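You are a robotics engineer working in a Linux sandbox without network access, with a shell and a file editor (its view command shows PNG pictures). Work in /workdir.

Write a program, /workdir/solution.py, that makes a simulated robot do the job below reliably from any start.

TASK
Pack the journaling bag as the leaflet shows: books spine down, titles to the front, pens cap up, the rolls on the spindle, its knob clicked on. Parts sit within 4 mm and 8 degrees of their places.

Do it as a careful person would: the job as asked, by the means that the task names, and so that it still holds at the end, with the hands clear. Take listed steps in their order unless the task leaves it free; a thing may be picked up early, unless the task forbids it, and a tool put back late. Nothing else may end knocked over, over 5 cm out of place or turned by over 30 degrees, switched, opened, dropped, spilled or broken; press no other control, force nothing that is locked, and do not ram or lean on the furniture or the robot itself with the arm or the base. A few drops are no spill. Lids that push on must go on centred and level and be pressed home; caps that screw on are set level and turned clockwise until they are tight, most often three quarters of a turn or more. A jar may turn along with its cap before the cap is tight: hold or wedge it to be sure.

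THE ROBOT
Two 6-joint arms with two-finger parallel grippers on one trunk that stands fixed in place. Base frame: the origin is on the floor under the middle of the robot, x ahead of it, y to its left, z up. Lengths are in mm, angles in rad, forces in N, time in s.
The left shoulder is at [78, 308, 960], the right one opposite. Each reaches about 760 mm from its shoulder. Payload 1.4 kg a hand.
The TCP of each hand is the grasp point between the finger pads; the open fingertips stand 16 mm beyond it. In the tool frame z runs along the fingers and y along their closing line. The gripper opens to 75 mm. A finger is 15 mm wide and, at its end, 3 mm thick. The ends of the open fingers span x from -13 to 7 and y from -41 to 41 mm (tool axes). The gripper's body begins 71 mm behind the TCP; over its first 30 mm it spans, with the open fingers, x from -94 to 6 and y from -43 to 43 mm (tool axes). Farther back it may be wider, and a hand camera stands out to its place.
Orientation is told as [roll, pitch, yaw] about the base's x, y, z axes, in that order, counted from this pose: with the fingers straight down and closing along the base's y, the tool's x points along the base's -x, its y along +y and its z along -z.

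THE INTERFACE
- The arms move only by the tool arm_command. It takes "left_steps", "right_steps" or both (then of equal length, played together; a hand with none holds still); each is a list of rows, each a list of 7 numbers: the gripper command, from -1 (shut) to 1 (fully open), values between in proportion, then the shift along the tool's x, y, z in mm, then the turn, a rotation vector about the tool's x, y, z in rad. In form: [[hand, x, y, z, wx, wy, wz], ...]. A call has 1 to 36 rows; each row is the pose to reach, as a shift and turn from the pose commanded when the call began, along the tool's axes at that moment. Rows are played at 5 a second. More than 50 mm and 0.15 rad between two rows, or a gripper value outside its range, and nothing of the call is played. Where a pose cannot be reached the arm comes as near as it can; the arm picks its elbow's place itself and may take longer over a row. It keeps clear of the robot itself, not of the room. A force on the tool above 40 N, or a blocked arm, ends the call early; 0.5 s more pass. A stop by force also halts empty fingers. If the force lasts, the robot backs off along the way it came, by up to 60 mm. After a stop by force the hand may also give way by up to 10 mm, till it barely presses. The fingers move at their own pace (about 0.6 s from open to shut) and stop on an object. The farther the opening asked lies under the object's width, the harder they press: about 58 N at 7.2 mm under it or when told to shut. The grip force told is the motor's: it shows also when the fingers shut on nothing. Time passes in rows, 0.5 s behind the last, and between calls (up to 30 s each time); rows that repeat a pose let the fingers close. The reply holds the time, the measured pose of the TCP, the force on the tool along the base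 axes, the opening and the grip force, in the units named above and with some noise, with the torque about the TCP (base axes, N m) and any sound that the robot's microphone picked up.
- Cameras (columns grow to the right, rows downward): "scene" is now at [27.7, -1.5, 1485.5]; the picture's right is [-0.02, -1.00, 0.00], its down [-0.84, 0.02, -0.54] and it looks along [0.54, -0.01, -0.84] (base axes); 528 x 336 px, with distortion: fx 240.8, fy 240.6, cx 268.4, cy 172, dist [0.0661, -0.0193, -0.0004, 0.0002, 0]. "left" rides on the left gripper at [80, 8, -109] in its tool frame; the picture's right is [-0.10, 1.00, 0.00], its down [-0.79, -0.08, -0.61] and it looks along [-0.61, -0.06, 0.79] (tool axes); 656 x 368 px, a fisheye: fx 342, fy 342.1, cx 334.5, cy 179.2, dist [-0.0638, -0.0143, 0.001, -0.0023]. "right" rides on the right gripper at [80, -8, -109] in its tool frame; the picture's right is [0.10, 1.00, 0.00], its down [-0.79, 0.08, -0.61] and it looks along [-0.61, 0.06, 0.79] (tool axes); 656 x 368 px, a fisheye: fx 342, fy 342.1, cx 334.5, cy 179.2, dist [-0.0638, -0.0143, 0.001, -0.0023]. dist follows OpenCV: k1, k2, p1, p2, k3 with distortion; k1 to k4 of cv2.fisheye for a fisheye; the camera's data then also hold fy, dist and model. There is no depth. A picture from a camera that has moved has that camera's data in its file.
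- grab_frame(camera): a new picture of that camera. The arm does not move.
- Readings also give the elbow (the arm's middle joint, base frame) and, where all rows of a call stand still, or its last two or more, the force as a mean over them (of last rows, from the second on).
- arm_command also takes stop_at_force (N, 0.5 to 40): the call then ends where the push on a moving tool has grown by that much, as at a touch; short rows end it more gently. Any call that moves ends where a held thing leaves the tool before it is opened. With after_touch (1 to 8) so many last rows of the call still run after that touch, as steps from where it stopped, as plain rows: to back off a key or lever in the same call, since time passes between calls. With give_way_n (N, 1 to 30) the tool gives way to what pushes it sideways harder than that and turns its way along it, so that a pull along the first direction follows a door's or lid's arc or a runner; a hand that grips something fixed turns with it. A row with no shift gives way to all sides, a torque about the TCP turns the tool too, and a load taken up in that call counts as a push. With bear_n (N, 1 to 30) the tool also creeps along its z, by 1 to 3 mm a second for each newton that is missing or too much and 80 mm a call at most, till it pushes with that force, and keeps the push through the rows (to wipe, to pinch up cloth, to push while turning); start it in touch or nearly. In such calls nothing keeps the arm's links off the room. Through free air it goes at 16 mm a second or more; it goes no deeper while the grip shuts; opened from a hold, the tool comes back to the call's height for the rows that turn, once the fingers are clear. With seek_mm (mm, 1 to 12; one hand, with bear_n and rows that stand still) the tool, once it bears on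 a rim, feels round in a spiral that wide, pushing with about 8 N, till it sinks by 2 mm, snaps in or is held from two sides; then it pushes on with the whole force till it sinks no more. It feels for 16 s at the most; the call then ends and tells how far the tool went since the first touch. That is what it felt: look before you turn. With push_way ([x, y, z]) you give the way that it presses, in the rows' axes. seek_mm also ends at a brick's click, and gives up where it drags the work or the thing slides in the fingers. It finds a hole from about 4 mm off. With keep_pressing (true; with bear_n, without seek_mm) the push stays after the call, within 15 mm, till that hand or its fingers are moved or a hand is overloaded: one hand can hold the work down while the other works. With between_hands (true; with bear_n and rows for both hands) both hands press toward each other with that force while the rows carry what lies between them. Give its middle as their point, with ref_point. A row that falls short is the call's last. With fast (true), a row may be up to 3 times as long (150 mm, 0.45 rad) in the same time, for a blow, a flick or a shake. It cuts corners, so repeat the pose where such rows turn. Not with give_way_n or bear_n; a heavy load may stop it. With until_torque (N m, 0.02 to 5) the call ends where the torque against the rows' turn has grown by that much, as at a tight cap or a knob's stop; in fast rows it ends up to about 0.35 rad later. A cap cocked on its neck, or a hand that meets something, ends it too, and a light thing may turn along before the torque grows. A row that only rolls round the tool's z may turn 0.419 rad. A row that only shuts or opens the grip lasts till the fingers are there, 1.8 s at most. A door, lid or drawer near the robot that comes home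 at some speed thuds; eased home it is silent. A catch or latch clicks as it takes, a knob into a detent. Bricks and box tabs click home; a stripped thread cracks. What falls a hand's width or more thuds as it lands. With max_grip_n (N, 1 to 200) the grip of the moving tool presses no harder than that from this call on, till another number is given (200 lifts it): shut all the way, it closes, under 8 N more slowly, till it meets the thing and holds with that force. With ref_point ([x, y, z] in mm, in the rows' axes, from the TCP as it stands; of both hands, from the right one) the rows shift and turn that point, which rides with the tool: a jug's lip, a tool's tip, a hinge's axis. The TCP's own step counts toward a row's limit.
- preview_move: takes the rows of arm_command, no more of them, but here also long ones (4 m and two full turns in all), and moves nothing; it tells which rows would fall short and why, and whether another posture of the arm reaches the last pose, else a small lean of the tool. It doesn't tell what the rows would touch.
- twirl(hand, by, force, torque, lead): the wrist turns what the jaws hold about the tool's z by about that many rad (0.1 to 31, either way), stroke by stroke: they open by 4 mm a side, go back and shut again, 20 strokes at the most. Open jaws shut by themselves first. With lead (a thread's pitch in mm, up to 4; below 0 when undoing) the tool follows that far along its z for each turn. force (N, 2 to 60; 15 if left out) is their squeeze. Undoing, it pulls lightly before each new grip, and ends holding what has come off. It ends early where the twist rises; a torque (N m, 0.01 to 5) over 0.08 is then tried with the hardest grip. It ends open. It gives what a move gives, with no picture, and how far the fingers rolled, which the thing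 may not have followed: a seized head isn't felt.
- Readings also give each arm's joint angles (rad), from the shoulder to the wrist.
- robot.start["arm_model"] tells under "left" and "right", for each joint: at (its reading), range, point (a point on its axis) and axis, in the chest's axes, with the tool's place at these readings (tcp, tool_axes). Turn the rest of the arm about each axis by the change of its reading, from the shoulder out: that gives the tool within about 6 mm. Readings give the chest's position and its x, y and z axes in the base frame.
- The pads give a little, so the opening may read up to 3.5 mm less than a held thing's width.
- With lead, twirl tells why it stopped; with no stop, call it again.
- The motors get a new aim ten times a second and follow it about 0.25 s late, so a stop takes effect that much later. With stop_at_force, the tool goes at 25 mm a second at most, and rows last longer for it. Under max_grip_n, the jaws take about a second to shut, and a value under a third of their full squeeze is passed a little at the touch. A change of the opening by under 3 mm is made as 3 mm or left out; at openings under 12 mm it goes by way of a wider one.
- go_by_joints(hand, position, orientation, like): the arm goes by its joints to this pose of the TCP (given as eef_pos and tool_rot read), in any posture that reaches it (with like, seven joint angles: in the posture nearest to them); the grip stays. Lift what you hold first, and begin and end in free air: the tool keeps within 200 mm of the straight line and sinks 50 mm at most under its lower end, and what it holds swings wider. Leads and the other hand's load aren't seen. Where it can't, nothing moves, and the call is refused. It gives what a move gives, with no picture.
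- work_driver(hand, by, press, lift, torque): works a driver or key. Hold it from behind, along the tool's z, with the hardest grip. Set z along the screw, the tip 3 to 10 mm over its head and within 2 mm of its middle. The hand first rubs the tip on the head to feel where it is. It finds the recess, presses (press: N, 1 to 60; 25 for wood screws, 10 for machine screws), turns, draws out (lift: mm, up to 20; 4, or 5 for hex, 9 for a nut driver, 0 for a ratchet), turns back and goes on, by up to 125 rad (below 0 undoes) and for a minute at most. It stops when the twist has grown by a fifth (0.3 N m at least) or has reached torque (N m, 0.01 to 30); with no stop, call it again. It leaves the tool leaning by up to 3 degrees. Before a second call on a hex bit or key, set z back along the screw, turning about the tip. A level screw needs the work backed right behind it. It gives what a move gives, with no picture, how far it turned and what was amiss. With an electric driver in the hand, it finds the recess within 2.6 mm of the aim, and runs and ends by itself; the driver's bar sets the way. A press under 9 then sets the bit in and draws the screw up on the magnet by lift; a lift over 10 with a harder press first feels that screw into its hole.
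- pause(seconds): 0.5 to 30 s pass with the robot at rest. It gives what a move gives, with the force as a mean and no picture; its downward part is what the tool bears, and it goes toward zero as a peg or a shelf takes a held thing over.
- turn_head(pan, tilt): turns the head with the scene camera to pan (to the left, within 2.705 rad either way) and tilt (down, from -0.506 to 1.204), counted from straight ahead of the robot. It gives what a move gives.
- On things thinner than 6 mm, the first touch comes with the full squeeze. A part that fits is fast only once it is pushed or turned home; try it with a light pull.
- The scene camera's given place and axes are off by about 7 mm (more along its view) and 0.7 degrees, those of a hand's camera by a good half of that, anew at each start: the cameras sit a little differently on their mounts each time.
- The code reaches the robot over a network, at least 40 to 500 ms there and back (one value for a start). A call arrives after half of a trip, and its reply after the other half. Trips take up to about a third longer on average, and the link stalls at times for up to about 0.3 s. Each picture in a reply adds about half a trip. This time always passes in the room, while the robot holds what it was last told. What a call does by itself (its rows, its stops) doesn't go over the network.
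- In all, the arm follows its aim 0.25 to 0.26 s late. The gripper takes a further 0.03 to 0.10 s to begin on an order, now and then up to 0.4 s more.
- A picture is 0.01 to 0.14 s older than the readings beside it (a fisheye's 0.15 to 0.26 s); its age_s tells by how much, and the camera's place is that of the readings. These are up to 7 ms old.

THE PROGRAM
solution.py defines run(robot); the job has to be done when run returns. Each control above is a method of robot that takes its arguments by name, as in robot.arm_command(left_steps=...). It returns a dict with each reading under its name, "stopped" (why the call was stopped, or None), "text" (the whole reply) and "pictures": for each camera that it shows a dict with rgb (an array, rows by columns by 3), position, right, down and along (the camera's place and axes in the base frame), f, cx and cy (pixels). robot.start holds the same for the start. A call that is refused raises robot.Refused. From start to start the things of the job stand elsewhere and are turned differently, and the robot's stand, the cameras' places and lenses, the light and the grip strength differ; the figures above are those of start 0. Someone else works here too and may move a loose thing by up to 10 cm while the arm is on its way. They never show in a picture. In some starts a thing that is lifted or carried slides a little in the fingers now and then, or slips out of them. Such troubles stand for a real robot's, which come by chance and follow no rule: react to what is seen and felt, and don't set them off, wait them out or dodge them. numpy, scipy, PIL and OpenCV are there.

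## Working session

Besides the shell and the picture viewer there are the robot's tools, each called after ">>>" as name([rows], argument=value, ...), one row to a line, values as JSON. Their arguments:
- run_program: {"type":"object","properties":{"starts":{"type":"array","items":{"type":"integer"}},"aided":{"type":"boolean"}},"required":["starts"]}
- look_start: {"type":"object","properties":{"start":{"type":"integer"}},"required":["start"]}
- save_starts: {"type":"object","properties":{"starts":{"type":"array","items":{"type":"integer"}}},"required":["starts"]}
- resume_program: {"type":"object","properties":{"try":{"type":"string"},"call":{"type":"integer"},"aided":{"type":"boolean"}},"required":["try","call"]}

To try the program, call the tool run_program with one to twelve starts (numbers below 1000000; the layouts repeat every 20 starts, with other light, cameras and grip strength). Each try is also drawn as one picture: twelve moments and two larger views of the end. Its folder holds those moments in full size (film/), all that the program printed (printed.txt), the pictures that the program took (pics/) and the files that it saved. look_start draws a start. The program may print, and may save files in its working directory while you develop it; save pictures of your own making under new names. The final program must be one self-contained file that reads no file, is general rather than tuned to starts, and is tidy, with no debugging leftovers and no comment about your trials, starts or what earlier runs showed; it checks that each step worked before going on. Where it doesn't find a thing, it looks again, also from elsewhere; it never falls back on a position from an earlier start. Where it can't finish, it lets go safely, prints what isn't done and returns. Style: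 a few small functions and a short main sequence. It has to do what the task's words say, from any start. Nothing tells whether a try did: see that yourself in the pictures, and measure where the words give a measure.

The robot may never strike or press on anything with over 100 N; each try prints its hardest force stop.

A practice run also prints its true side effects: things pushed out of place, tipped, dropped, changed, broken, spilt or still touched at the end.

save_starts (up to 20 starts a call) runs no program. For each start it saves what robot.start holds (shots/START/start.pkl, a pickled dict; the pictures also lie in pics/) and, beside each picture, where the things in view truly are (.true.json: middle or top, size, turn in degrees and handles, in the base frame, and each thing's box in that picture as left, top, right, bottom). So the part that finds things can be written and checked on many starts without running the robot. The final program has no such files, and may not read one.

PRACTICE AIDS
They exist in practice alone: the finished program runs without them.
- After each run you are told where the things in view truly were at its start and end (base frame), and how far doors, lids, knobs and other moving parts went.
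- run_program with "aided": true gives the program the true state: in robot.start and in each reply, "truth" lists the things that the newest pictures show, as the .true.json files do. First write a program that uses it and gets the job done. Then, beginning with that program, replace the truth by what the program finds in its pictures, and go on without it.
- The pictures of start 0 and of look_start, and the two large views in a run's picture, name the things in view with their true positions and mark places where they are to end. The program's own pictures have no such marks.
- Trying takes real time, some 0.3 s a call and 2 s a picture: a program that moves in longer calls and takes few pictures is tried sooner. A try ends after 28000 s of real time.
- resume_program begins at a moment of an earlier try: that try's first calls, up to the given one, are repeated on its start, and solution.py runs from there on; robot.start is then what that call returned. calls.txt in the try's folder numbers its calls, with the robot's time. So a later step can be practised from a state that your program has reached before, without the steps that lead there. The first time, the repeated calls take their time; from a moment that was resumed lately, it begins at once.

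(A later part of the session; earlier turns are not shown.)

```bash
cd /workdir; cat src/p3_things.py src/p5_vision.py
```

```text
# ---------------------------------------------------------------- what the things look like

TABLE_COLOUR = np.array([98.0, 78.0, 67.0])
WHITE, CREAM, WOOD, LEATHER = (238, 234, 230), (228, 218, 200), (160, 118, 76), (142, 118, 94)
FELT, CANVAS, SHADE, STEEL = (98, 102, 96), (210, 202, 192), (42, 42, 40), (76, 78, 84)
DECK_Z, RIM_Z, RACK_Z, BLOCK_Z = 55.0, 83.3, 28.0, 36.0      # heights; the deck is the top of the bag's insert
SPINDLE = (85.0, 32.0)
# Cuts through a finger: z, x of its far edge, y of its inner and outer face.
FINGER = [(16, -6, 0.3, 3.3), (-9, -25, 0.3, 7.4), (-50, -64, 3.6, 24), (-63, -64, 4.6, 24)]

# name: length, thickness, height, colour, y of its slot in the bag, y of its slot in the rack
BOOKS = {'ticket album': (125, 10, 80, (140, 105, 165), -0.8, -57), 'pocket diary': (140, 12, 92, (205, 115, 65), 16.7, -19),
         'sketchbook': (148, 14, 105, (45, 120, 120), 36.0, 19), 'travel journal': (160, 16, 120, (100, 75, 65), 57.3, 57)}
ROLLS = {'teal roll': (60, 125, 128), 'cream roll': (204, 196, 178), 'black roll': (62, 60, 61)}
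# name: colour, place in the block; in the bag they stand in this order from the left
PENS = {'red pen': ((185, 62, 58), (0, 23)), 'orange pen': ((198, 112, 50), (-52, 69)), 'green pen': ((85, 145, 88), (52, -23)),
        'blue pen': ((58, 92, 168), (0, 69)), 'purple pen': ((118, 77, 155), (52, 23))}
# The bag's holes. name: x, y, depth, and the diameter or the length and width
HOLES = {**{name: (-45, book[4], 40, book[0] + 3, book[1] + 2) for name, book in BOOKS.items()},
         'eraser': (-99.8, -53.8, 22, 24, 13.8), 'correction roller': (-40, -53.8, 22, 31.8, 17.8),
         'peg stamp': (22, -53.8, 22, 19.7, 19.7), 'ink pad': (85.8, -53.8, 18, 37.8, 18.7),
         'paste stick': (101.8, -20.9, 35, 21.3), 'ruler': (52, -27.9, 45, 27.5, 5.1),
         **{name: (-110 + 30 * i, -27.9, 45, 13.5) for i, name in enumerate(PENS)}}

# The leaflet's board and foot, from their left front corner: pose, size and colour
LEAFLET = [(shift(z=1) @ spin(0, -np.pi / 6), (424, 3, 305), (300, 300, 288)), (np.eye(4), (424, 195, 2), (175, 172, 161))]


def leaflet_shape():
    return Shape(*[Solid(apply(pose, box(x, y, 0, z, x / 2, y / 2)), colour) for pose, (x, y, z), colour in LEAFLET])


def bag_shape():
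    holes = [Solid((drum if len(size) == 1 else box)(*size, DECK_Z - depth, DECK_Z + 0.01, x, y), SHADE)
             for x, y, depth, *size in HOLES.values()]
    rim = [apply(shift(x, y, RIM_Z) @ spin(axis, np.pi / 2), drum(5.2, -half, half))
           for x, y, axis, half in ((0, -72.5, 1, 132), (0, 72.5, 1, 132), (-132.5, 0, 0, 72), (132.5, 0, 0, 72))]
    return Shape(Solid(box(266, 146.4, 0, RIM_Z), CANVAS, Solid(box(261.2, 141, 3, RIM_Z + 0.01), CANVAS)),
                 Solid(box(261.2, 141, 3, DECK_Z), FELT, *holes), *[Solid(rod, LEATHER) for rod in rim],
                 Solid(hull(drum(27.6, DECK_Z, 98.3, *SPINDLE), drum(22.5, 98.3, 101, *SPINDLE)), (210, 165, 118)),
                 Solid(hull(drum(7.8, 101, 109.5, *SPINDLE), drum(5.5, 109.5, 111, *SPINDLE)), (210, 165, 118)),
                 Solid(box(44, 0.6, 40, 66, 0, -73.5), (125, 62, 32)))


def rack_shape():
    slots = [Solid(box(length + 4, width + 3, 6, RACK_Z + 0.01, 0, y), (50, 38, 25)) for length, width, _, _, _, y in BOOKS.values()]
    return Shape(Solid(box(180, 150, 0, RACK_Z), WOOD, *slots))


def block_shape():
    pockets = [drum(14.7, 6, BLOCK_Z + 0.01, *at) for _, at in PENS.values()] + [drum(22.3, 18, BLOCK_Z + 0.01, 0, -23)]
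    pockets += [box(length, width, 18, BLOCK_Z + 0.01, x, y) for length, width, x, y in (
        (28, 6, -52, 23), (24, 14, -52, -69), (32, 18, -52, -23), (20, 20, 0, -69), (38, 19, 52, -69))]
    return Shape(Solid(box(160, 175, 0, BLOCK_Z), WOOD, *[Solid(pocket, (70, 55, 40)) for pocket in pockets]))


def book_shape(length, width, height, colour):
    covers = [Solid(box(length, 1, 0, height, 0, side * (width - 1.6) / 2), colour) for side in (-1, 1)]
    pages = [Solid(box(length - 4.5, width - 2.6, low, high), CREAM) for low, high in ((2, height - 3.3), (height - 3.3, height - 3))]
    return Shape(*covers, *pages, Solid(box(length, width - 2.6, 0, 2), colour),
                 Solid(box(length + 0.4, width, height - 16, height - 11), (55, 52, 50)),
                 Solid(box(22, 0.3, height * 0.2, height * 0.76, -length * 0.22, 0.3 - width / 2), CREAM))


def roll_shape(colour):
    core = colour if sum(colour) > 400 else (190, 182, 170)
    return Shape(Solid(drum(41.2, 0, 14.7), colour, Solid(drum(33, -0.01, 14.71), core)),
                 Solid(drum(33, 0, 14.7), core, Solid(drum(30, -0.01, 14.71), (170, 162, 156))))


def pen_shape(colour):
    return Shape(Solid(drum(12, 0, 88), WHITE), Solid(drum(12.2, 61, 67), colour),
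                 Solid(hull(drum(12.7, 88, 133), drum(9.5, 133, 135)), colour))


@functools.cache
def lit_knob_shape():
    """The knob as it looks from afar, where no hand shades it."""
    return Shape(Solid(drum(37, 0, 3.4), (103, 83, 71)), Solid(drum(15.6, 3.4, 20.5), (115, 89, 72)),
                 Solid(hull(drum(15.6, 20.5, 20.6), drum(13.6, 21.9, 22)), (142, 113, 97)))


@functools.lru_cache(maxsize=8)
def gripper_shape(side, opening):
    """The fingers and the palm in the tool's axes; side is 1 for the right hand."""
    solids = [Solid(box(100, 100, -101, -70, -44), STEEL), Solid(box(86, 59, -70, -63, -37, -side * (opening / 2 - 5.5)), STEEL)]
    for way in (-1, 1):
        cuts = [[(x, way * (y + opening / 2), z) for x in (6, far) for y in faces] for z, far, *faces in FINGER]
        solids += [Solid(hull(lower, upper), STEEL) for lower, upper in zip(cuts, cuts[1:])]
    return Shape(*solids)


def part_shapes():
    shapes = {name: book_shape(*book[:4]) for name, book in BOOKS.items()}
    shapes.update({name: roll_shape(colour) for name, colour in ROLLS.items()})
    shapes.update({name: pen_shape(colour) for name, (colour, _) in PENS.items()})
    return shapes | {
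        'knob': Shape(Solid(drum(37.9, 0, 3.2), (100, 80, 68)), Solid(drum(37.9, 3.2, 3.5), (84, 70, 62)),
                      Solid(hull(drum(17.1, 3.5, 3.6), drum(17.6, 19.6, 19.7), drum(15.6, 20.9, 21)), (92, 74, 64))),
        'paste stick': Shape(Solid(drum(20, 0, 12.4), WHITE), Solid(drum(19.2, 12.4, 60.2), (88, 128, 66)),
                             Solid(hull(drum(19.7, 60.2, 84), drum(18, 84, 85)), WHITE)),
        'eraser': Shape(Solid(box(21.6, 11.6, 0, 42), (58, 78, 130)), Solid(box(20.4, 10.8, 42, 60), WHITE)),
        'correction roller': Shape(Solid(box(29, 15, 0, 51), (185, 145, 40)),
                                   Solid(hull(box(25, 11.5, 51, 52), box(8, 11.5, 71, 72)), WHITE)),
        'peg stamp': Shape(Solid(box(18, 18, 0, 59.5), (175, 135, 95)), Solid(box(18, 18, 59.5, 60), (230, 195, 155)),
                           Solid(drum(12, 60, 60.6), (165, 85, 65))),
        'ink pad': Shape(Solid(box(35.4, 16.4, 0, 54), (180, 56, 50)), Solid(box(26, 16.8, 23, 46), WHITE)),
        'ruler': Shape(Solid(box(25.6, 3.6, 0, 150), (255, 245, 200)))}


@dataclass
class Place:
    """Where a part goes in a carrier, how deep it goes in there, and in how many turns it looks the same."""
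    carrier: str
    pose: np.ndarray
    depth: float
    turns: int


@functools.cache
def places():
    """The parts' places, in the order of the leaflet's steps."""
    alike = dict.fromkeys([*PENS, 'paste stick'], 24) | {'correction roller': 2, 'ink pad': 2, 'peg stamp': 4}
    sunk = [(name, Place('bag', shift(x, y, DECK_Z - depth), depth, alike.get(name, 1))) for name, (x, y, depth, *_) in HOLES.items()]
    stacked = [(name, Place('bag', shift(*SPINDLE, DECK_Z + 15 * i), 45 - 15 * i, 24)) for i, name in enumerate(ROLLS)]
    return dict(sunk[:len(BOOKS)] + stacked + [('knob', Place('bag', shift(*SPINDLE, 101), 10, 24))] + sunk[len(BOOKS):])


@functools.cache
def homes():
    """Where the parts that come in the rack or the block stand in it."""
    spots = {name: ('rack', 0, book[5], RACK_Z, 22) for name, book in BOOKS.items()}
    spots |= {name: ('block', *at, BLOCK_Z, 30) for name, (_, at) in PENS.items()}
    spots |= {'ruler': ('block', -52, 23, BLOCK_Z, 30), 'paste stick': ('block', 0, -23, BLOCK_Z, 18),
              'eraser': ('block', -52, -69, BLOCK_Z, 18)}
    return {name: Place(carrier, shift(x, y, top - depth), depth, places()[name].turns)
            for name, (carrier, x, y, top, depth) in spots.items()}


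# ---------------------------------------------------------------- fitting outlines to pictures

TONE_AXES = np.array([[0.3, 1.8, 0.9], [0.5, -1.8, 0.9], [0.2, 0.0, -1.8]], np.float32)
MODEL_ERROR = np.diag(np.square([0.12, 0.12, 0.25, 0.002, 0.002, 0.001]))
RANDOM = np.random.default_rng(0)


def tone(rgb):
    """Brightness and two colour differences; their contrasts don't depend on exposure or colour cast."""
    return np.log(np.asarray(rgb, np.float32) + 12) @ TONE_AXES


def grid(*ticks):
    return np.stack(np.meshgrid(*ticks), -1).reshape(-1, len(ticks))


def lookup(image, pixels, method=cv2.INTER_LINEAR):
    pixels = pixels.astype(np.float32)
    rows = pixels.reshape(-1, pixels.shape[-2], 2)
    values = [cv2.remap(image, rows[i:i + 30000], None, method, borderMode=cv2.BORDER_REPLICATE)
              for i in range(0, len(rows), 30000)]
    return np.concatenate(values).reshape(pixels.shape[:-1] + image.shape[2:])


def given_pose(picture):
    pose = shift(*picture['position'])
    pose[:3, :3] = Rotation.from_matrix(np.c_[picture['right'], picture['down'], picture['along']]).as_matrix()
    return pose


@functools.lru_cache(maxsize=5)
def grain_of(view):
    """Which way the edges run at each pixel, be they ever so faint: cosine and sine of twice their angle."""
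    down, across = np.gradient(cv2.GaussianBlur(layers_of(view)[1][..., 0], (0, 0), 0.4))
    ways = cv2.GaussianBlur(np.dstack([down ** 2 - across ** 2, -2 * across * down, across ** 2 + down ** 2]), (0, 0), 0.8)
    return ways[..., :2] / (ways[..., 2:] + 0.012 ** 2)


@functools.lru_cache(maxsize=5)
def layers_of(view):
    """A view's colours and tones with the grain smoothed out, and its tones smoothed more."""
    rgb = cv2.GaussianBlur(np.asarray(view.picture['rgb'], np.float32), (0, 0), 0.6)
    return rgb, tone(rgb), cv2.GaussianBlur(tone(view.picture['rgb']), (0, 0), 1.1)


class View:
    """A picture with the pose it was taken from, and the shapes and poses of the hands in it."""
    COARSE = np.array([164, 92])        # the size of its depth map

    def __init__(self, picture, pose, hands):
        self.picture, self.pose, self.hands = picture, pose, hands
        self.lens, self.fisheye = np.array(picture['dist'], float), picture['model'] == 'fisheye'
        self.focal, self.middle = np.array([picture['f'], picture['fy']]), np.array([picture['cx'], picture['cy']])
        self.size, self.depths = np.array(picture['rgb'].shape[1::-1]), None
        self.shown, self.missed = [], []        # the things that it bears out, and those that it doesn't

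    def project(self, points):
        """The pixels of points given in the camera's axes."""
        across, k = np.linalg.norm(points[..., :2], axis=-1, keepdims=True) + 1e-9, self.lens
        angle = np.arctan2(across, points[..., 2:])
        if self.fisheye:
            radius = angle * np.polyval([k[3], k[2], k[1], k[0], 1], np.minimum(angle, 1.2) ** 2)
        else:
            radius = np.tan(np.minimum(angle, 1.2))
            radius = radius * np.polyval([k[4], k[1], k[0], 1], np.minimum(radius, 1.8) ** 2)
        return points[..., :2] / across * radius * self.focal + self.middle

    def rays(self, pixels):
        """The directions in the room that pixels look along."""
        angles = np.linspace(0, 1.05, 50)
        radii = (self.project(np.c_[np.sin(angles), 0 * angles, np.cos(angles)]) - self.middle)[:, 0] / self.focal[0]
        offsets = (pixels - self.middle) / self.focal
        angle = np.interp(np.linalg.norm(offsets, axis=1), radii, angles)[:, None]
        return np.c_[unit(offsets) * np.sin(angle), np.cos(angle)] @ self.pose[:3, :3].T

    def screen(self, scene):
        """Work out how far the view reaches at and round each pixel before a hand or a shape of the scene is in the way."""
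        pixels = (grid(*map(np.arange, self.COARSE)) + 0.5) * self.size / self.COARSE - 0.5
        depth, colour = cast(self.hands + scene, self.pose[:3, 3], self.rays(pixels))
        depth = np.where((colour == TABLE_COLOUR).all(1), FAR, depth) * self.shows(pixels, 2)
        self.depths = cv2.erode(depth.reshape(self.COARSE[::-1]).astype(np.float32), np.ones((3, 3)), borderValue=0)

    def depth_at(self, pixels):
        return lookup(self.depths, (pixels + 0.5) * np.float32(self.COARSE / self.size) - 0.5, cv2.INTER_NEAREST)

    def sharpness(self, points):
        """From 0 to 1: how well the view shows some points of the room."""
        points = apply(inverse(self.pose), points)
        distance, pixels = np.linalg.norm(points, axis=-1), self.project(points)
        return (self.depth_at(pixels) > distance - 10) * self.shows(pixels) * np.minimum(1, 330 / distance) ** 4

    def shows(self, pixels, border=3):
        inside = ((pixels > border) & (pixels < self.size - 1 - border)).all(-1)
        return inside & (np.linalg.norm((pixels - self.middle) / self.focal, axis=-1) < (0.93 if self.fisheye else 2))


def dot(a, b):
    return np.einsum('...i,...i', a, b)


def agreement(inner, outer, own, expected):
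    """From 0 to 1: how much the tones on both sides of an edge show the contrast expected there,
    or the thing's own tone against some other background, or at least some contrast."""
    seen, due = inner - outer, dot(expected, expected)
    power = dot(seen, seen)
    contrast = np.exp(-(power + due - 2 * dot(seen, expected)) / (0.15 + 0.9 * due))
    leeway = 1 / (np.float32([0.7, 0.1, 0.1]) + np.float32([0, 0.25, 0.25]) * dot(own[..., 1:], own[..., 1:])[..., None])
    colour = np.exp(-dot((inner - own) ** 2, leeway)) - np.exp(-dot((outer - own) ** 2, leeway))
    like = np.maximum(np.maximum(contrast, 0.8 * colour), 0.45 * power / (power + 0.05))
    return like * power / (power + 0.003 + 0.03 * np.minimum(due, 1))


class Outline:
    """The edges that a shape should show in a view, with the contrast expected across each."""

    def __init__(self, view, shape, pose, scene, most=500):
        self.view, self.seen_as = view, inverse(view.pose) @ pose
        eye = inverse(self.seen_as)[:3, 3]
        points, runs = np.swapaxes(shape.contours(eye), 0, 1)
        pixels = self.project(points)
        along = self.project(points + runs) - pixels
        length = np.linalg.norm(along, axis=1) * view.shows(pixels)
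        gap = max(2.5, length.sum() / most / 2)
        picked = np.diff(np.floor(np.cumsum(length) / gap), prepend=0) > 0
        points, runs, pixels, along = points[picked], runs[picked], pixels[picked], along[picked]
        normals = unit(along[:, ::-1] * (1, -1))
        aside = unit(np.cross(points - eye, runs))
        aside *= 1.5 / (((self.project(points + aside) - pixels) * normals).sum(1, keepdims=True) + 1e-9)
        sights = apply(pose, np.vstack([points, points + aside, points - aside])) - view.pose[:3, 3]
        depth, colour = cast([(shape, pose), *view.hands, *scene], view.pose[:3, 3], unit(sights))
        depth, tones = depth.reshape(3, -1), tone(colour).reshape(3, -1, 3)
        inward = np.where(depth[1] < depth[2], 1, -1).astype(np.float32)[:, None]
        own, expected = np.where(inward > 0, tones[1], tones[2]), (tones[1] - tones[2]) * inward
        distance, normals = np.linalg.norm(points - eye, axis=1), normals * inward
        strength = np.linalg.norm(expected, axis=1)
        kept = (depth[0] > distance - 1) & (depth.min(0) > distance - 40) & (strength > 0.08)
        self.points, self.pixels, self.normals, self.expected = points[kept], pixels[kept], normals[kept], expected[kept]
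        self.own, self.distance, self.weights = own[kept], distance[kept], np.tanh(strength[kept] / 0.4) * gap / 2.5
        self.length = self.weights.sum() * 2.5
        lens = np.stack([self.project(self.points + 0.1 * axis) - self.pixels for axis in np.eye(3)], -1) / 0.1
        self.slopes = np.concatenate([lens, -lens @ skew(self.points)], -1)     # pixels per step of the pose

    def project(self, points):
        return self.view.project(apply(self.seen_as, points))

    def moved(self, steps):
        return self.pixels.astype(np.float32) + np.tensordot(steps, self.slopes, (1, 2)).astype(np.float32)

    def rate(self, steps):
        """How well the picture bears out each edge after each of some steps of the pose."""
        pixels, aside = self.moved(steps), 1.7 * self.normals.astype(np.float32)
        _, _, soft = layers_of(self.view)
        return agreement(lookup(soft, pixels + aside), lookup(soft, pixels - aside), self.own, self.expected)

    def match(self, step, reach):
        """How far the picture's edges lie from the outline after a step, and how like it they are."""
        along = np.arange(-reach - 1.5, reach + 1.6, 0.5)
        strips = self.moved(step[None])[0, :, None] + self.normals[:, None] * along[:, None]
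        rgb, tones = [lookup(layer, strips) for layer in layers_of(self.view)[:2]]
        like = agreement(tones[:, 6:], tones[:, :-6], self.own[:, None], self.expected[:, None])
        rise = np.linalg.norm(rgb[:, 2:] - rgb[:, :-2], axis=-1)
        before, peak, after = rise[:, 1:-3], rise[:, 2:-2], rise[:, 3:-1]
        like = like * ((peak >= before) & (peak > after))
        best = np.arange(len(like)), (like * np.sqrt(peak) * np.exp(-(along[3:-3] / reach) ** 2)).argmax(1)
        fraction = (before - after)[best] / np.minimum((before + after - 2 * peak)[best], -1e-6)
        return along[3:-3][best[1]] + 0.25 * np.clip(fraction, -1, 1), like[best]


def align(view, shape, pose, spread, scene):
    """The step of the pose, within its covariance, after which the outline fits best."""
    values, vectors = np.linalg.eigh(spread)
    root, best = vectors * np.sqrt(np.maximum(values, 0)), np.zeros(6)
    for scale in (1.4, 0.5, 0.2, 0.08):
        outline = Outline(view, shape, pose @ pose_of(root @ best), scene, most=200)
        if len(outline.weights) < 8:
            break
        effect = np.einsum('nij,ni->nj', outline.slopes, outline.normals) @ root * scale
        pixels = np.linalg.svd(effect, compute_uv=False) / np.sqrt(len(effect))
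        if pixels[0] < 0.6:
            break
        tries = RANDOM.normal(size=(int(min(60 * np.prod(1 + pixels), 6000)), 6)) * scale
        tries[0] = 0
        fit = outline.rate(tries @ root.T) @ outline.weights / outline.weights.sum()
        best = best + tries[(fit - 0.003 * np.square(best + tries).sum(1)).argmax()]
    return root @ best


@dataclass
class Fit:
    """An outline's fit: the step to the pose seen, what the picture tells of that step, the share
    of the outline that was found (if strict, in the direction where it is least), and its length in pixels."""
    step: np.ndarray
    info: np.ndarray
    pull: np.ndarray
    quality: float
    length: float


def fit_outline(view, shape, pose, spread, scene, strict=False):
    start = align(view, shape, pose, spread, scene)
    outline = Outline(view, shape, pose @ pose_of(start), scene)
    if len(outline.weights) < 8:
        return Fit(start, np.zeros((6, 6)), np.zeros(6), 0.0, 0.0)
    effect, step = np.einsum('nij,ni->nj', outline.slopes, outline.normals), np.zeros(6)
    for reach in (3.0, 2.0, 1.5, 1.5):
        offsets, like = outline.match(step, reach)
        offsets = offsets + effect @ step
        for _ in range(3):
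            miss = offsets - effect @ step
            weights = like / (1 + (miss / (0.3 * reach)) ** 2) / 0.6 ** 2
            info = effect.T * weights @ effect
            pull = effect.T * weights @ offsets + info @ start
            step = spread @ np.linalg.solve(np.eye(6) + info @ spread, pull) - start
    like = np.minimum(4 / 3 * like, 0.8) if strict else like
    found = like * np.exp(-miss ** 2 / (0.8 + np.square(0.3 * view.focal[0] / outline.distance))) * outline.weights
    quality, ways = found.sum() / outline.weights.sum(), unit(effect[:, :2])
    if strict:
        quality = eigvalsh(ways.T * found @ ways + 5 * quality * np.eye(2), ways.T * outline.weights @ ways + 5 * np.eye(2))[0]
    # A slim shape's size in the picture tells little of its distance.
    sight = (inverse(outline.seen_as)[:3, 3] - shape.centre) * max(0.6 / np.median(shape.high - shape.low) - 0.004, 0)
    damping = inverse(np.eye(6) + info @ (MODEL_ERROR + covariance(np.r_[sight, 0, 0, 0][:, None])))
    return Fit(start + step, damping @ info, damping @ pull, quality, outline.length)


class Pattern:
    """Some points of a shape as a view should show them; `points` are in the camera's axes."""
    view = points = gap = None

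    def seek(self, reach, fineness):
        """The shift along the table, up to `reach` either way, after which the picture is most like
        the pattern; that likeness, up to 1; and the share of the pattern that is in sight."""
        view = self.view
        pixels = view.project(self.points)
        slopes = np.stack([view.project(self.points + way) - pixels for way in view.pose[:2, :3]])
        count = 2 * reach * np.linalg.norm(slopes[:, 0], axis=1).max() * fineness / self.gap
        shifts = grid(*[np.linspace(-reach, reach, int(count) + 2)] * 2)
        pixels = pixels.astype(np.float32) + np.tensordot(shifts.astype(np.float32), slopes.astype(np.float32), 1)
        in_sight = (view.depth_at(pixels) > np.linalg.norm(self.points, axis=1) - 10).astype(np.float32)
        like, share = self.likeness(pixels, in_sight), in_sight.mean(1)
        best = (like * np.minimum(share, 0.8)).argmax()
        return shift(*shifts[best]), like[best], share[best]


class Patch(Pattern):
    """The colours of a shape and of the ground round it, which is taken to look like the table."""

    def __init__(self, view, shape, pose):
        self.view, eye = view, view.pose[:3, 3]
        corners = view.project(apply(inverse(view.pose) @ pose, hull(*[solid.corners for solid in shape.solids])))
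        rim = cv2.convexHull(corners.astype(np.float32))
        border = 0.2 * np.sqrt(cv2.contourArea(rim)) + 1
        self.gap = border / 2.5
        pixels = grid(*[np.arange(low - border, high + border, self.gap) for low, high in zip(corners.min(0), corners.max(0))])
        rays = view.rays(pixels[[cv2.pointPolygonTest(rim, pixel, True) > -border for pixel in pixels.tolist()]])
        level = shift(z=TABLE_Z - apply(pose, shape.skin[::20])[:, 2].min())
        distance, colour = cast([(shape, level @ pose)], eye + level[:3, 3], rays)
        self.points, self.tones = apply(inverse(view.pose), eye + rays * distance[:, None]), tone(colour)

    def likeness(self, pixels, weights):
        seen, count = lookup(layers_of(self.view)[2], pixels) * weights[..., None], weights.sum(1) + 1e-3
        own, other = weights @ self.tones, seen.sum(1)
        shared = seen.reshape(len(seen), -1) @ self.tones.ravel() - dot(own, other) / count
        power = weights @ dot(self.tones, self.tones) + dot(seen, seen).sum(1) - (dot(own, own) + dot(other, other)) / count
        return 2 * shared / (power + 1e-3 * count + 1e-3)


class Trace(Pattern):
    """The run of a shape's edges; this finds one that has the table's own colour."""

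    def __init__(self, view, shape, pose):
        self.view, self.gap, seen_as = view, 1.6, inverse(view.pose) @ pose
        points, runs = np.swapaxes(shape.contours(inverse(seen_as)[:3, 3])[::2], 0, 1)
        sights = apply(pose, points) - view.pose[:3, 3]
        shown = cast([(shape, pose)], view.pose[:3, 3], unit(sights))[0] > np.linalg.norm(sights, axis=1) - 1
        self.points = apply(seen_as, points[shown])
        x, y = (view.project(apply(seen_as, (points + runs)[shown])) - view.project(self.points)).T
        length = np.hypot(x, y) + 1e-6
        self.ways = np.c_[x * x - y * y, 2 * x * y] / length[:, None] / length.sum()

    def likeness(self, pixels, weights):
        return dot(dot(lookup(grain_of(self.view), pixels), self.ways), weights)


def search(view, shape, region, stances, cell, within, pattern=Patch):
    """The best pose of a shape on the table for each of its stances and each cell of a region (x from, to,
    y from, to) that lies within some distance of the camera, as a list of score and pose."""
    found = []
    for middle in grid(*[np.arange(low + cell / 2, high + cell / 2, cell) for low, high in (region[:2], region[2:])]):
        sight = apply(inverse(view.pose), [(*middle, TABLE_Z)])
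        distance = np.linalg.norm(sight)
        if distance < within and view.shows(view.project(sight), -0.3 * cell * view.focal[0] / distance)[0]:
            for pose in on_table(*middle, 0) @ stances:
                move, like, share = pattern(view, shape, pose).seek(cell / 2, 1)
                found.append((like * min(share, 0.8), move @ pose))
    return found


def sameness(first, second, points):
    """Up to 1: how much alike some points of the room look in two views."""
    tones = [lookup(layers_of(view)[2], view.project(apply(inverse(given_pose(view.picture)), points))) for view in (first, second)]
    return np.corrcoef(*[(seen - seen.mean(0)).ravel() for seen in tones])[0, 1]


def best_views(views, shape, pose):
    """The views that show a shape at a pose best, with weights that add up to less than 1."""
    samples = apply(pose, shape.skin[::len(shape.skin) // 30 + 1])
    weights = np.array([view.sharpness(samples).mean() for view in views])
    best = np.argsort(-weights)[:min(4, np.count_nonzero(weights))]
    return [(views[i], weights[i] / (weights[best].sum() + 0.1)) for i in best]


def appraise(views, shape, pose, scene):
    """From 0 to 1: how well some views bear out a shape near a pose on the table; and the pose seen."""
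    total, poses = 0.0, [(0.0, pose)]
    for view, weight in best_views(views, shape, pose):
        seen = Patch(view, shape, pose).seek(10, 2)[0] @ pose
        upright = adjoint(inverse(seen) @ shift(*seen[:3, 3])) * sigmas(2, 1, 0.005, 0.25)
        fit = fit_outline(view, shape, seen, covariance(upright), scene)
        seen = seen @ pose_of(fit.step)
        score = (2 * fit.quality + Patch(view, shape, seen).seek(1, 2)[1]) / 3
        total += weight * score
        poses.append((weight * score ** 3, seen))
    return total, max(poses, key=lambda entry: entry[0])[1]


def retrace(views, shape, pose):
    """From 0 to 1: how well the edges in some views run along a shape's outline near a pose; and the pose seen."""
    seen = [(weight, *Trace(view, shape, pose).seek(10, 1.5)) for view, weight in best_views(views, shape, pose)]
    poses = [(0.0, pose)] + [(weight * like ** 3, move @ pose) for weight, move, like, _ in seen]
    return sum(weight * like for weight, _, like, _ in seen), max(poses, key=lambda entry: entry[0])[1]
```

```bash
cd /workdir; cat dev/s86.py; cat dev/hook.py; cat dev/sub.py
```

```text
from show import *
np.set_printoptions(precision=1,linewidth=220)
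rows=[]
for d in sorted(glob.glob(f'/workdir/runs/02[34]_*')):
    D=pickle.load(open(d+'/log.pkl','rb'))
    for e in D.get('entries',[]):
        if 'ok' not in e or e['name'] not in BOOKS or e['carrier']!='bag' or len(e['steps'])<4: continue
        st=np.array(e['steps']); q=e['joints']; sp=apply(forward(e['side'],q+1e-3*np.eye(7,6,-1)),[e['local'][:3,3]])[:,0]; J=((sp[1:]-sp[:1])@e['mouth'][:3,:3]).T
        C=J@np.diag(1/STIFFNESS)@J.T*1000; way=-np.sign(e['landing'])/2**.5; F=np.r_[2.7*way,0]; u=C@F
        rows.append((u[2],d[-2:],e['name'][:3],e['ok'],u,u[2]/C[2,2],st[1,:3],st[2,:3],st[3,:3],np.degrees(e['lean'])))
for r in sorted(rows,key=lambda r:r[0]): print(r[1],r[2],'ok ' if r[3] else 'BAD',r[4],'%.1f N'%r[5],*r[6:])


# ================================================================ development hook
import pickle, time, traceback, sys, os
np.set_printoptions(suppress=True, linewidth=170, precision=1)
LOG = []; REAL = {}; SHOTS = []; LASTFIT = []; STATE = {}
NOTES = open('notes.txt', 'w') if 'run_path' in __name__ else sys.stdout
def say(*a): print(f'[{len(LOG)}]', *a, flush=True, file=NOTES)
class Spy:
    def __init__(s, robot): s.r, s.start, s.Refused = robot, robot.start, robot.Refused
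    def __getattr__(s, name):
        if name.startswith('__'): raise AttributeError(name)
        def call(**kw):
            t0 = time.time(); r = getattr(s.r, name)(**kw); REAL[name] = REAL.get(name, 0) + time.time() - t0
            slim = dict(r)
            if 'pictures' in r: slim['pictures'] = {k: {**p, 'rgb': None} for k, p in r['pictures'].items()}
            LOG.append((name, kw, slim)); s.last = r
            for line in r.get('text', '').split('\n'):
                if any(w in line.lower() for w in ('sound', 'click', 'thud', 'heard', 'microphone', 'left the', 'slip', 'leant')): say('TEXT', line[:200])
            if r.get('stopped'): say('STOPPED', r['stopped'])
            return r
        return call
    def __reduce__(s): return (int, (0,))
def wrap(owner, name, after=None, before=None):
    old = getattr(owner, name) if not isinstance(owner, dict) else owner[name]
    def new(*a, **k):
        if before: before(*a, **k)
        r = old(*a, **k)
        if after: after(r, *a, **k)
        return r
    setattr(owner, name, new) if not isinstance(owner, dict) else owner.__setitem__(name, new)
wrap(Room, 'fit', lambda fit, *a: LASTFIT.append(fit))
def after_track(ok, room, view, camera, thing):
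    if not SHOTS or SHOTS[-1]['call'] != len(LOG): SHOTS.append(dict(call=len(LOG), fits={}))
    s = SHOTS[-1]; fit = LASTFIT[0] if len(LASTFIT) == 1 or LASTFIT[-1].quality < LASTFIT[0].quality else LASTFIT[-1]
    s['fits'][thing.name] = (fit.quality, fit.length, max([f.step for f in LASTFIT if f.quality > 0.9 * fit.quality] or [fit.step], key=np.linalg.norm), LASTFIT[0].quality); LASTFIT.clear()
    s['camera'] = camera.pose; s['poses'] = {t.name: t.pose for t in room.known()}; s['arms'] = [(a.side, a.opening, a.pose) for a in room.arms]
wrap(Room, 'track', after_track)
def fits(named=()): return ' '.join(f"{n[:6]}:{f'{q0:.2f}>' if q > q0 * 1.07 else ''}{q:.2f}/{l:.0f}/{np.linalg.norm(st[:3]):.1f}" for n, (q, l, st, q0) in SHOTS[-1]['fits'].items() if l > 60 or n in named)
wrap(Room, 'look', lambda r, room, arm, *p: say('  look', arm.name[0], fits([t.name for t in p])))
wrap(globals(), 'appraise', lambda r, views, shape, pose, scene: r[0] > 0.25 and say('  appraise', len(views), f'{shape.radius:.0f} {r[0]:.2f}', r[1][:2, 3]))
wrap(globals(), 'retrace', lambda r, views, shape, pose: r[0] > 0.25 and say('  retrace', len(views), f'{r[0]:.2f}', r[1][:2, 3]))
wrap(Room, 'find_parts', lambda r, room, parts, views, *a: [say('found' if t.found else 'MISSING', t.name, t.pose[:2, 3], np.degrees(heading(t.pose)).round()) for t in parts])
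wrap(globals(), 'plan_move', lambda p, room, part, place: say('PLAN', part.name, p.arm.name, f'{p.cost:.1f} w{p.width:.0f}', p.grip[:3, 3], p.grip[:3, 2], p.place.carrier, p.place.pose[:2, 3]))
wrap(globals(), 'take', lambda r, room, part, plan, *a: say('taken', f'{plan.arm.opening:.1f}', step_of(inverse(plan.grip) @ inverse(part.local)) * (1, 1, 1, 57, 57, 57)))
def offs(i): s = step_of(inverse(i.mouth) @ i.part.pose); return f'xyz {s[:3]} deg {np.degrees(s[3:])} F {i.arm.force}'
wrap(Insertion, '__init__', lambda r, i, *a: say('insertion', f'cost {i.cost:.1f} gap {i.gap}'))
ENTRIES = []
def state(i): return np.r_[step_of(inverse(i.mouth) @ i.part.pose), i.arm.force]
wrap(Insertion, 'hover', lambda r, i, lean, landing: (say('   hover', landing, np.degrees(lean), offs(i)), ENTRIES[-1].update(lean=lean, landing=landing, steps=[state(i)], joints=i.arm.joints, local=i.part.local, mouth=i.mouth, side=i.arm.side)))
wrap(Insertion, 'push', lambda r, i, lean, stages, *a, **k: (say('   push', np.array(stages[-1], float), offs(i)), ENTRIES[-1].setdefault('steps', []).append(state(i))))
wrap(Insertion, 'enter', lambda r, i: (say('ENTER', i.part.name, r), ENTRIES[-1].update(ok=r)), lambda i: ENTRIES.append(dict(name=i.part.name, carrier=i.carrier.name, call=len(LOG), P=(LEAN, SET_BACK, BEAR, *DRAW[1]))))
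wrap(Insertion, 'sink', lambda r, i: say('SINK', i.part.name, r, offs(i)))
wrap(Insertion, 'click', lambda r, i: say('CLICK', r, offs(i)))
wrap(globals(), 'slide', lambda r, arm, pose, height, pace, touching=False: touching and say('   slide', height, f'{(arm.pose - pose)[:3, 3]}', arm.force))
wrap(globals(), 'recover', None, lambda room, m: say('MISHAP', m))
def after_pack(ok, room, part):
    e = step_of(inverse(places()[part.name].pose) @ part.local); say('PACKED' if ok else 'FAILED', part.name, e[:3], np.degrees(e[3:5])); dump()
wrap(globals(), 'pack', after_pack, lambda room, part: (say('=====', part.name), checkpoint(room)))
wrap(globals(), 'sameness', lambda r, *a: say(f'  sameness {r:.3f}'))
def register():
    import types
    m = types.ModuleType('<run_path>'); m.__dict__.update(globals()); sys.modules['<run_path>'] = m
def checkpoint(room):
    if 'run_path' in __name__:
        register(); keep = room.clutter.points, {n: (t.shape, t.free_shape) for n, t in room.things.items()}; room.clutter.points = None
        for t in room.things.values(): t.shape = t.free_shape = None
        pickle.dump(room, open(f'ck_{len(LOG)}.pkl', 'wb')); room.clutter.points = keep[0]
        for n, t in room.things.items(): t.shape, t.free_shape = keep[1][n]
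def restore(robot, folder, call):
    register(); room = pickle.load(open(f'/workdir/runs/{folder}/ck_{call}.pkl', 'rb'))
    room.robot = robot; LOG.extend([None] * call); room.clutter.points = Clutter().points
    shapes = {'leaflet': leaflet_shape(), 'bag': bag_shape(), 'rack': rack_shape(), 'block': block_shape()} | part_shapes()
    for n, t in room.things.items(): t.shape = t.free_shape = shapes[n]
    for a in room.arms: a.robot = robot
    return room
def dump():
    if 'run_path' in __name__: pickle.dump(dict(start={k: v for k, v in STATE['start'].items() if k != 'pictures'}, log=LOG, shots=SHOTS, entries=ENTRIES), open('log.pkl', 'wb'))
_run = run
def run(robot):
    spy = Spy(robot); t0 = time.time(); STATE['start'] = robot.start
    try: globals().get('experiment', _run)(spy)
    except BaseException: print("CRASH"); traceback.print_exc(file=NOTES)
    print(f'end real {time.time() - t0:.0f}s cpu {time.process_time():.0f}s rss {__import__("resource").getrusage(0).ru_maxrss // 1000}', {k: round(v) for k, v in REAL.items()})
    dump()
def sub(f,a,b):
    import glob
    p,=glob.glob(f'/workdir/src/{f}*'); s=open(p).read(); assert s.count(a)==1,(f,a,s.count(a)); open(p,'w').write(s.replace(a,b))
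```

```bash
cd /workdir; cat src/p1_geometry.py src/p2_solids.py; grep -nE "MISHAP|STOPPED|TEXT|CLICK|MISSING|ENTER.*False|SINK.*False|FAILED" runs/024_start98/notes.txt | cut -c1-220 | head -50; ls runs/024_start98/*.pkl
```

```text
"""Pack the journaling bag as its leaflet shows.

Every thing is a small model of convex solids. The models' outlines are fitted to the camera
pictures, and one Kalman filter keeps the places of the things together with the errors of the
arms and cameras. Each part is looked at, gripped, measured in the hand, set into its place and
looked at again. Lengths are in mm, angles in rad; poses are 4 x 4 matrices.
"""
import contextlib
import functools
import itertools
from dataclasses import dataclass

import cv2
import numpy as np
from scipy import ndimage
from scipy.linalg import eigvalsh
from scipy.spatial import ConvexHull
from scipy.spatial.transform import Rotation

TABLE_Z = 750.0
DOWN = np.diag([-1.0, 1.0, -1.0, 1.0])      # the tool's axes with the fingers straight down
inverse = np.linalg.inv


# ---------------------------------------------------------------- poses and kinematics

def shift(x=0.0, y=0.0, z=0.0):
    x, y, z = np.broadcast_arrays(x, y, z)
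    pose = np.tile(np.eye(4), x.shape + (1, 1))
    pose[..., :3, 3] = np.stack([x, y, z], -1)
    return pose


def spin(axis, angle):
    """The turn about the x (0), y (1) or z (2) axis."""
    angle = np.asarray(angle, float)
    pose = np.tile(np.eye(4), angle.shape + (1, 1))
    i, j = (axis + 1) % 3, (axis + 2) % 3
    pose[..., i, i] = pose[..., j, j] = np.cos(angle)
    pose[..., j, i], pose[..., i, j] = np.sin(angle), -np.sin(angle)
    return pose


def pose_of(step):
    """The pose for a shift and a rotation vector, six numbers."""
    step = np.asarray(step, float)
    pose = shift(step[..., 0], step[..., 1], step[..., 2])
    pose[..., :3, :3] = Rotation.from_rotvec(step[..., 3:]).as_matrix()
    return pose


def step_of(pose):
    return np.concatenate([pose[..., :3, 3], Rotation.from_matrix(pose[..., :3, :3]).as_rotvec()], -1)


def apply(pose, points):
    return np.asarray(points, float) @ np.swapaxes(pose[..., :3, :3], -1, -2) + pose[..., None, :3, 3]


def skew(v):
    return np.cross(np.eye(3), np.asarray(v)[..., None, :])


def adjoint(pose):
    """Carries a small step in the pose's own frame over into the frame it is given in."""
    turn = pose[:3, :3]
    return np.block([[turn, skew(pose[:3, 3]) @ turn], [np.zeros((3, 3)), turn]])


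def unit(v):
    return v / (np.linalg.norm(v, axis=-1, keepdims=True) + 1e-12)


def heading(pose):
    return np.arctan2(pose[..., 1, 0], pose[..., 0, 0])


def on_table(x, y, yaw):
    return shift(x, y, TABLE_Z) @ spin(2, yaw)


SHOULDER, UPPER_ARM, FOREARM, WRIST = 20.0, 264.0, (245.0, 60.0), 74.0
WRIST_IN_TOOL = np.array([-44.0, 0.0, -166.3])


def arm_base(side):
    return shift(60.0, -300.0 * side, 960.0)


def link_frames(side, q):
    """Shoulder, elbow, wrist and tool frames for six joint angles; side is 1 for the right arm."""
    q = np.moveaxis(np.asarray(q, float), -1, 0)
    shoulder = arm_base(side) @ spin(2, side * q[0]) @ shift(SHOULDER) @ spin(1, q[1])
    elbow = shoulder @ shift(z=UPPER_ARM) @ spin(1, q[2] - np.pi / 2)
    wrist = elbow @ shift(FOREARM[0], 0, FOREARM[1]) @ spin(1, q[3] - np.pi / 2)
    tool = (wrist @ shift(z=-WRIST) @ spin(0, side * (np.pi / 2 - q[4])) @ spin(2, -side * q[5])
            @ DOWN @ shift(*-WRIST_IN_TOOL))
    return shoulder, elbow, wrist, tool


def forward(side, q):
    return link_frames(side, q)[-1]


def backward(side, tool):
    """The joint angles, elbow up, for a tool pose; the elbow is straight where it is out of reach."""
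    tool = inverse(arm_base(side)) @ tool
    wrist = apply(tool, [WRIST_IN_TOOL])[..., 0, :]
    azimuth = np.arctan2(wrist[..., 1], wrist[..., 0])
    turn = spin(2, -azimuth) @ tool @ DOWN
    pitch = np.arctan2(turn[..., 0, 2], turn[..., 2, 2])
    out = np.hypot(wrist[..., 0], wrist[..., 1]) - SHOULDER + WRIST * np.sin(pitch)
    up = wrist[..., 2] + WRIST * np.cos(pitch)
    fore = np.hypot(*FOREARM)
    bend = np.arccos(np.clip((out ** 2 + up ** 2 - UPPER_ARM ** 2 - fore ** 2) / (2 * UPPER_ARM * fore), -1, 1))
    shoulder = np.arctan2(out, up) - np.arctan2(fore * np.sin(bend), UPPER_ARM + fore * np.cos(bend))
    elbow = bend + np.arctan2(FOREARM[1], FOREARM[0])
    return np.stack([side * azimuth, shoulder, elbow, pitch - shoulder - elbow + np.pi,
                     np.pi / 2 + side * np.arcsin(np.clip(turn[..., 1, 2], -1, 1)),
                     -side * np.arctan2(turn[..., 1, 0], turn[..., 1, 1])], -1)


# ---------------------------------------------------------------- solids and shapes

FAR = 3000.0


def box(length, width, low, high, x=0.0, y=0.0):
    return np.array(list(itertools.product((x - length / 2, x + length / 2), (y - width / 2, y + width / 2),
                                           (low, high))))


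def drum(diameter, low, high, x=0.0, y=0.0):
    angle = np.linspace(0, 2 * np.pi, 24, endpoint=False)
    ring = np.c_[np.cos(angle), np.sin(angle)] * diameter * 0.503 + (x, y)
    return np.vstack([np.c_[ring, np.full(24, z)] for z in (low, high)])


def hull(*corner_sets):
    return np.vstack(corner_sets)


class Solid:
    """A convex body of one colour, less the convex holes that are cut out of it."""

    def __init__(self, corners, colour, *holes):
        self.colour, self.holes = np.array(colour, float), holes
        body = ConvexHull(corners)
        self.corners, self.triangles = body.points[body.vertices], body.points[body.simplices]
        self.low, self.high, self.round = corners.min(0), corners.max(0), len(self.corners) > 24
        self.centre = (self.low + self.high) / 2
        self.radius = np.linalg.norm(corners - self.centre, axis=1).max()
        self.planes, face = np.unique(body.equations.round(5) + 0.0, axis=0, return_inverse=True)
        face = face.ravel()
        i, k = np.nonzero(face[:, None] < face[body.neighbors])
        start, end = self.triangles[i, (k + 1) % 3], self.triangles[i, (k + 2) % 3]
        counts = np.ceil(np.linalg.norm(end - start, axis=1) / 1.5).astype(int)
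        edge = np.repeat(np.arange(len(i)), counts)
        share = np.concatenate([(np.arange(n) + 0.5) / n for n in counts])[:, None]
        run = (end - start)[edge]
        sides = self.planes[face[i], :3], self.planes[face[body.neighbors[i, k]], :3]
        # Each row: a point on an edge, the piece of edge it stands for, the normals of the two faces.
        self.edges = np.stack([start[edge] + share * run, run / counts[edge, None], sides[0][edge], sides[1][edge]], 1)

    def span(self, eye, rays):
        """Where rays enter and leave the body, and the normals of the faces there."""
        slope = rays @ self.planes[:, :3].T + 1e-12
        reach = -(self.planes @ np.append(eye, 1)) / slope
        enter, leave = np.where(slope < 0, reach, 0), np.where(slope > 0, reach, np.inf)
        return enter.max(1), leave.min(1), self.planes[enter.argmax(1), :3], self.planes[leave.argmin(1), :3]

    def cast(self, eye, rays):
        """Distance, colour and normal of what the rays hit."""
        depth, leave, normal, _ = self.span(eye, rays)
        colour = np.tile(self.colour, (len(rays), 1))
        for hole in self.holes:
            near = np.flatnonzero(toward(hole, eye, rays))
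            first, last, _, wall = hole.span(eye, rays[near])
            inside = (first <= depth[near]) & (depth[near] < last)
            near = near[inside]
            depth[near], colour[near], normal[near] = last[inside], hole.colour, -wall[inside]
        return np.where(depth < leave, depth, np.inf), colour, normal

    def moved(self, pose):
        return Solid(apply(pose, self.corners), self.colour, *[hole.moved(pose) for hole in self.holes])

    def outside(self, points):
        """How far points lie outside the body; less than zero within it."""
        return (points @ self.planes[:, :3].T + self.planes[:, 3]).max(1)

    def skin(self, gap):
        """Points all over the surface, about `gap` apart."""
        points = []
        for a, b, c in self.triangles:
            n = int(np.linalg.norm([a - b, b - c, c - a], axis=1).max() / gap * 1.5) + 1
            i, j = np.triu_indices(n + 1)
            points.append(a + np.outer(i, b - a) / n + np.outer(n - j, c - a) / n)
        points = np.vstack(points)
        points = points[np.unique((points / gap).round(), axis=0, return_index=True)[1]]
        for hole in self.holes:
            points = points[hole.outside(points) > 0]
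        return points


def toward(body, eye, rays):
    """Which rays pass through the sphere round a solid or shape."""
    offset = body.centre - eye
    room = offset @ offset - body.radius ** 2
    return rays @ offset > (np.sqrt(room) if room > 0 else -np.inf)


class Shape:
    """A set of solids in one frame."""

    def __init__(self, *solids):
        self.solids = solids
        corners = np.vstack([solid.corners for solid in solids])
        self.low, self.high, self.round = corners.min(0), corners.max(0), all(solid.round for solid in solids)
        self.centre = (self.low + self.high) / 2
        self.radius = np.linalg.norm(corners - self.centre, axis=1).max()
        mouths = [hole.edges[hole.edges[:, 0, 2] > hole.corners[:, 2].max() - 1e-3] for solid in solids for hole in solid.holes]
        self.edges = np.vstack([solid.edges for solid in solids] + mouths)
        self.mouth = np.arange(len(self.edges)) >= len(self.edges) - sum(map(len, mouths))

    def moved(self, pose):
        return Shape(*[solid.moved(pose) for solid in self.solids])

    def skin(self):
        return np.vstack([solid.skin(2.5) for solid in self.solids])

    def contours(self, eye):
        """The edges that may show from a place: the solids' outlines and the mouths of their holes."""
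        facing = np.einsum('nij,nj->ni', self.edges[:, 2:], eye - self.edges[:, 0]) > 0
        return self.edges[(facing[:, 0] != facing[:, 1]) | self.mouth, :2]


def cast(scene, eye, rays):
    """Distance and colour of what rays hit first: the table, or one of the scene's shapes at their poses."""
    depth = np.minimum((TABLE_Z - 2 - eye[2]) / np.minimum(rays[:, 2], -1e-6), FAR)
    colour = np.tile(TABLE_COLOUR, (len(rays), 1))
    for shape, pose in scene:
        own_eye, own_rays = (eye - pose[:3, 3]) @ pose[:3, :3], rays @ pose[:3, :3]
        passing = np.flatnonzero(toward(shape, own_eye, own_rays))
        for solid in shape.solids if len(passing) else ():
            near = passing[toward(solid, own_eye, own_rays[passing])]
            if len(near):
                distance, paint, normal = solid.cast(own_eye, own_rays[near])
                hit = distance < depth[near]
                light = 0.58 + 0.42 * np.maximum(normal[hit] @ pose[2, :3], 0)
                depth[near[hit]], colour[near[hit]] = distance[hit], paint[hit] * light[:, None]
    return depth, colour
165:[171] ENTER black roll False
193:[198] STOPPED stopped in row 8 (left hand): the arm was blocked; the commanded pose is now the measured one
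197:[203] CLICK False xyz [ 0.1  1.2 -9.4] deg [ 0.3 -0.2 -0.1] F [-0.6 -0.6  1.1]
206:[211] STOPPED stopped in row 8 (left hand): the arm was blocked; the commanded pose is now the measured one
211:[217] CLICK False xyz [ 2.7  4.4 -1.1] deg [ 1.5 -0.6 -0.1] F [-1.3  2.3  2.1]
221:[226] STOPPED stopped in row 8 (left hand): the arm was blocked; the commanded pose is now the measured one
225:[231] CLICK False xyz [ 0.9  0.4 -7.6] deg [ 0.4  0.2 -0.1] F [-0.4  1.1  0.6]
234:[239] STOPPED stopped in row 8 (left hand): the arm was blocked; the commanded pose is now the measured one
238:[244] CLICK False xyz [ 1.2  0.6 -9.6] deg [ 0.3 -0.1 -0.1] F [-0.2  0.7  0.8]
247:[252] STOPPED stopped in row 8 (left hand): the arm was blocked; the commanded pose is now the measured one
251:[257] CLICK False xyz [ 0.5  1.1 -9.8] deg [ 0.4 -0.1 -0.1] F [-1.4  1.3  1.6]
260:[265] STOPPED stopped in row 8 (left hand): the arm was blocked; the commanded pose is now the measured one
264:[270] CLICK False xyz [ 0.3  2.3 -9.6] deg [ 0.6 -0.3 -0.1] F [-0.3 -1.4  4.2]
266:[271] MISHAP the knob does not go in
278:[288] STOPPED stopped in row 8 (left hand): the arm was blocked; the commanded pose is now the measured one
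282:[293] CLICK False xyz [ 1.   1.5 -9.1] deg [ 0.6 -0.3 -0.2] F [ 0.4 -1.   1. ]
291:[301] STOPPED stopped in row 8 (left hand): the arm was blocked; the commanded pose is now the measured one
295:[306] CLICK False xyz [ 1.5  1.  -9.5] deg [ 0.4 -0.3 -0.1] F [-3.3  2.6  0.3]
304:[314] STOPPED stopped in row 8 (left hand): the arm was blocked; the commanded pose is now the measured one
308:[319] CLICK False xyz [ 1.8  1.2 -8.3] deg [ 0.5 -0.2 -0.2] F [ 1.  -0.9  0.5]
317:[327] STOPPED stopped in row 8 (left hand): the arm was blocked; the commanded pose is now the measured one
321:[332] CLICK False xyz [ 2.2  4.8 -1.6] deg [ 1.4 -0.6 -0.3] F [-1.1  1.3  2. ]
330:[340] STOPPED stopped in row 8 (left hand): the arm was blocked; the commanded pose is now the measured one
334:[345] CLICK False xyz [ 1.8  2.5 -9.6] deg [ 0.8 -0.2  0. ] F [ 1.9 -1.7  2.2]
343:[353] STOPPED stopped in row 8 (left hand): the arm was blocked; the commanded pose is now the measured one
347:[358] CLICK False xyz [ 1.2  2.  -9.5] deg [ 0.4 -0.4 -0.2] F [ 0.6 -1.7  0.4]
349:[359] MISHAP the knob does not go in
380:[389] STOPPED stopped in row 8 (left hand): the arm was blocked; the commanded pose is now the measured one
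384:[394] CLICK False xyz [ 1.8  0.5 -8.4] deg [ 0.4 -0.4  0.1] F [ 1.3 -0.9  1.9]
394:[403] STOPPED stopped in row 8 (left hand): the arm was blocked; the commanded pose is now the measured one
398:[408] CLICK False xyz [ 1.5  1.  -9.6] deg [ 0.4 -0.5 -0.1] F [ 1.2 -1.9  0.6]
407:[416] STOPPED stopped in row 8 (left hand): the arm was blocked; the commanded pose is now the measured one
411:[421] CLICK False xyz [ 1.9  1.8 -9.7] deg [ 0.5 -0.5 -0.1] F [ 1.5 -2.   2.9]
421:[430] STOPPED stopped in row 8 (left hand): the arm was blocked; the commanded pose is now the measured one
426:[436] CLICK False xyz [ 3.   3.6 -1.4] deg [ 1.  -1.2  0.1] F [-3.2  1.9  2.5]
435:[444] STOPPED stopped in row 8 (left hand): the arm was blocked; the commanded pose is now the measured one
439:[449] CLICK False xyz [ 4.8  4.4 -1.4] deg [ 1.4 -1.2 -0.3] F [ 1.  -1.3  3.6]
448:[457] STOPPED stopped in row 8 (left hand): the arm was blocked; the commanded pose is now the measured one
452:[462] CLICK False xyz [ 2.5  2.4 -3.2] deg [ 0.7 -0.9 -0.2] F [ 0.2 -0.1  2. ]
454:[463] MISHAP the knob does not go in
466:[482] STOPPED stopped in row 8 (left hand): the arm was blocked; the commanded pose is now the measured one
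470:[487] CLICK False xyz [ 2.8  1.4 -9.9] deg [ 0.6 -0.5 -0.2] F [-0.9  0.   0.2]
479:[495] STOPPED stopped in row 8 (left hand): the arm was blocked; the commanded pose is now the measured one
483:[500] CLICK False xyz [ 2.   2.  -8.6] deg [ 0.5 -0.8 -0.1] F [-2.2  0.3  0.4]
492:[508] STOPPED stopped in row 8 (left hand): the arm was blocked; the commanded pose is now the measured one
496:[513] CLICK False xyz [ 2.4  1.9 -8.6] deg [ 0.6 -0.7 -0.2] F [-1.6  0.9  0.3]
505:[521] STOPPED stopped in row 8 (left hand): the arm was blocked; the commanded pose is now the measured one
509:[526] CLICK False xyz [ 2.5  1.8 -8.9] deg [ 0.5 -0.6  0.1] F [-2.3  0.3  0.4]
516:[532] ENTER knob False
523:[538] ENTER knob False
runs/024_start98/ck_105.pkl
runs/024_start98/ck_124.pkl
runs/024_start98/ck_142.pkl
runs/024_start98/ck_160.pkl
runs/024_start98/ck_182.pkl
runs/024_start98/ck_49.pkl
runs/024_start98/ck_67.pkl
runs/024_start98/ck_86.pkl
runs/024_start98/log.pkl
```

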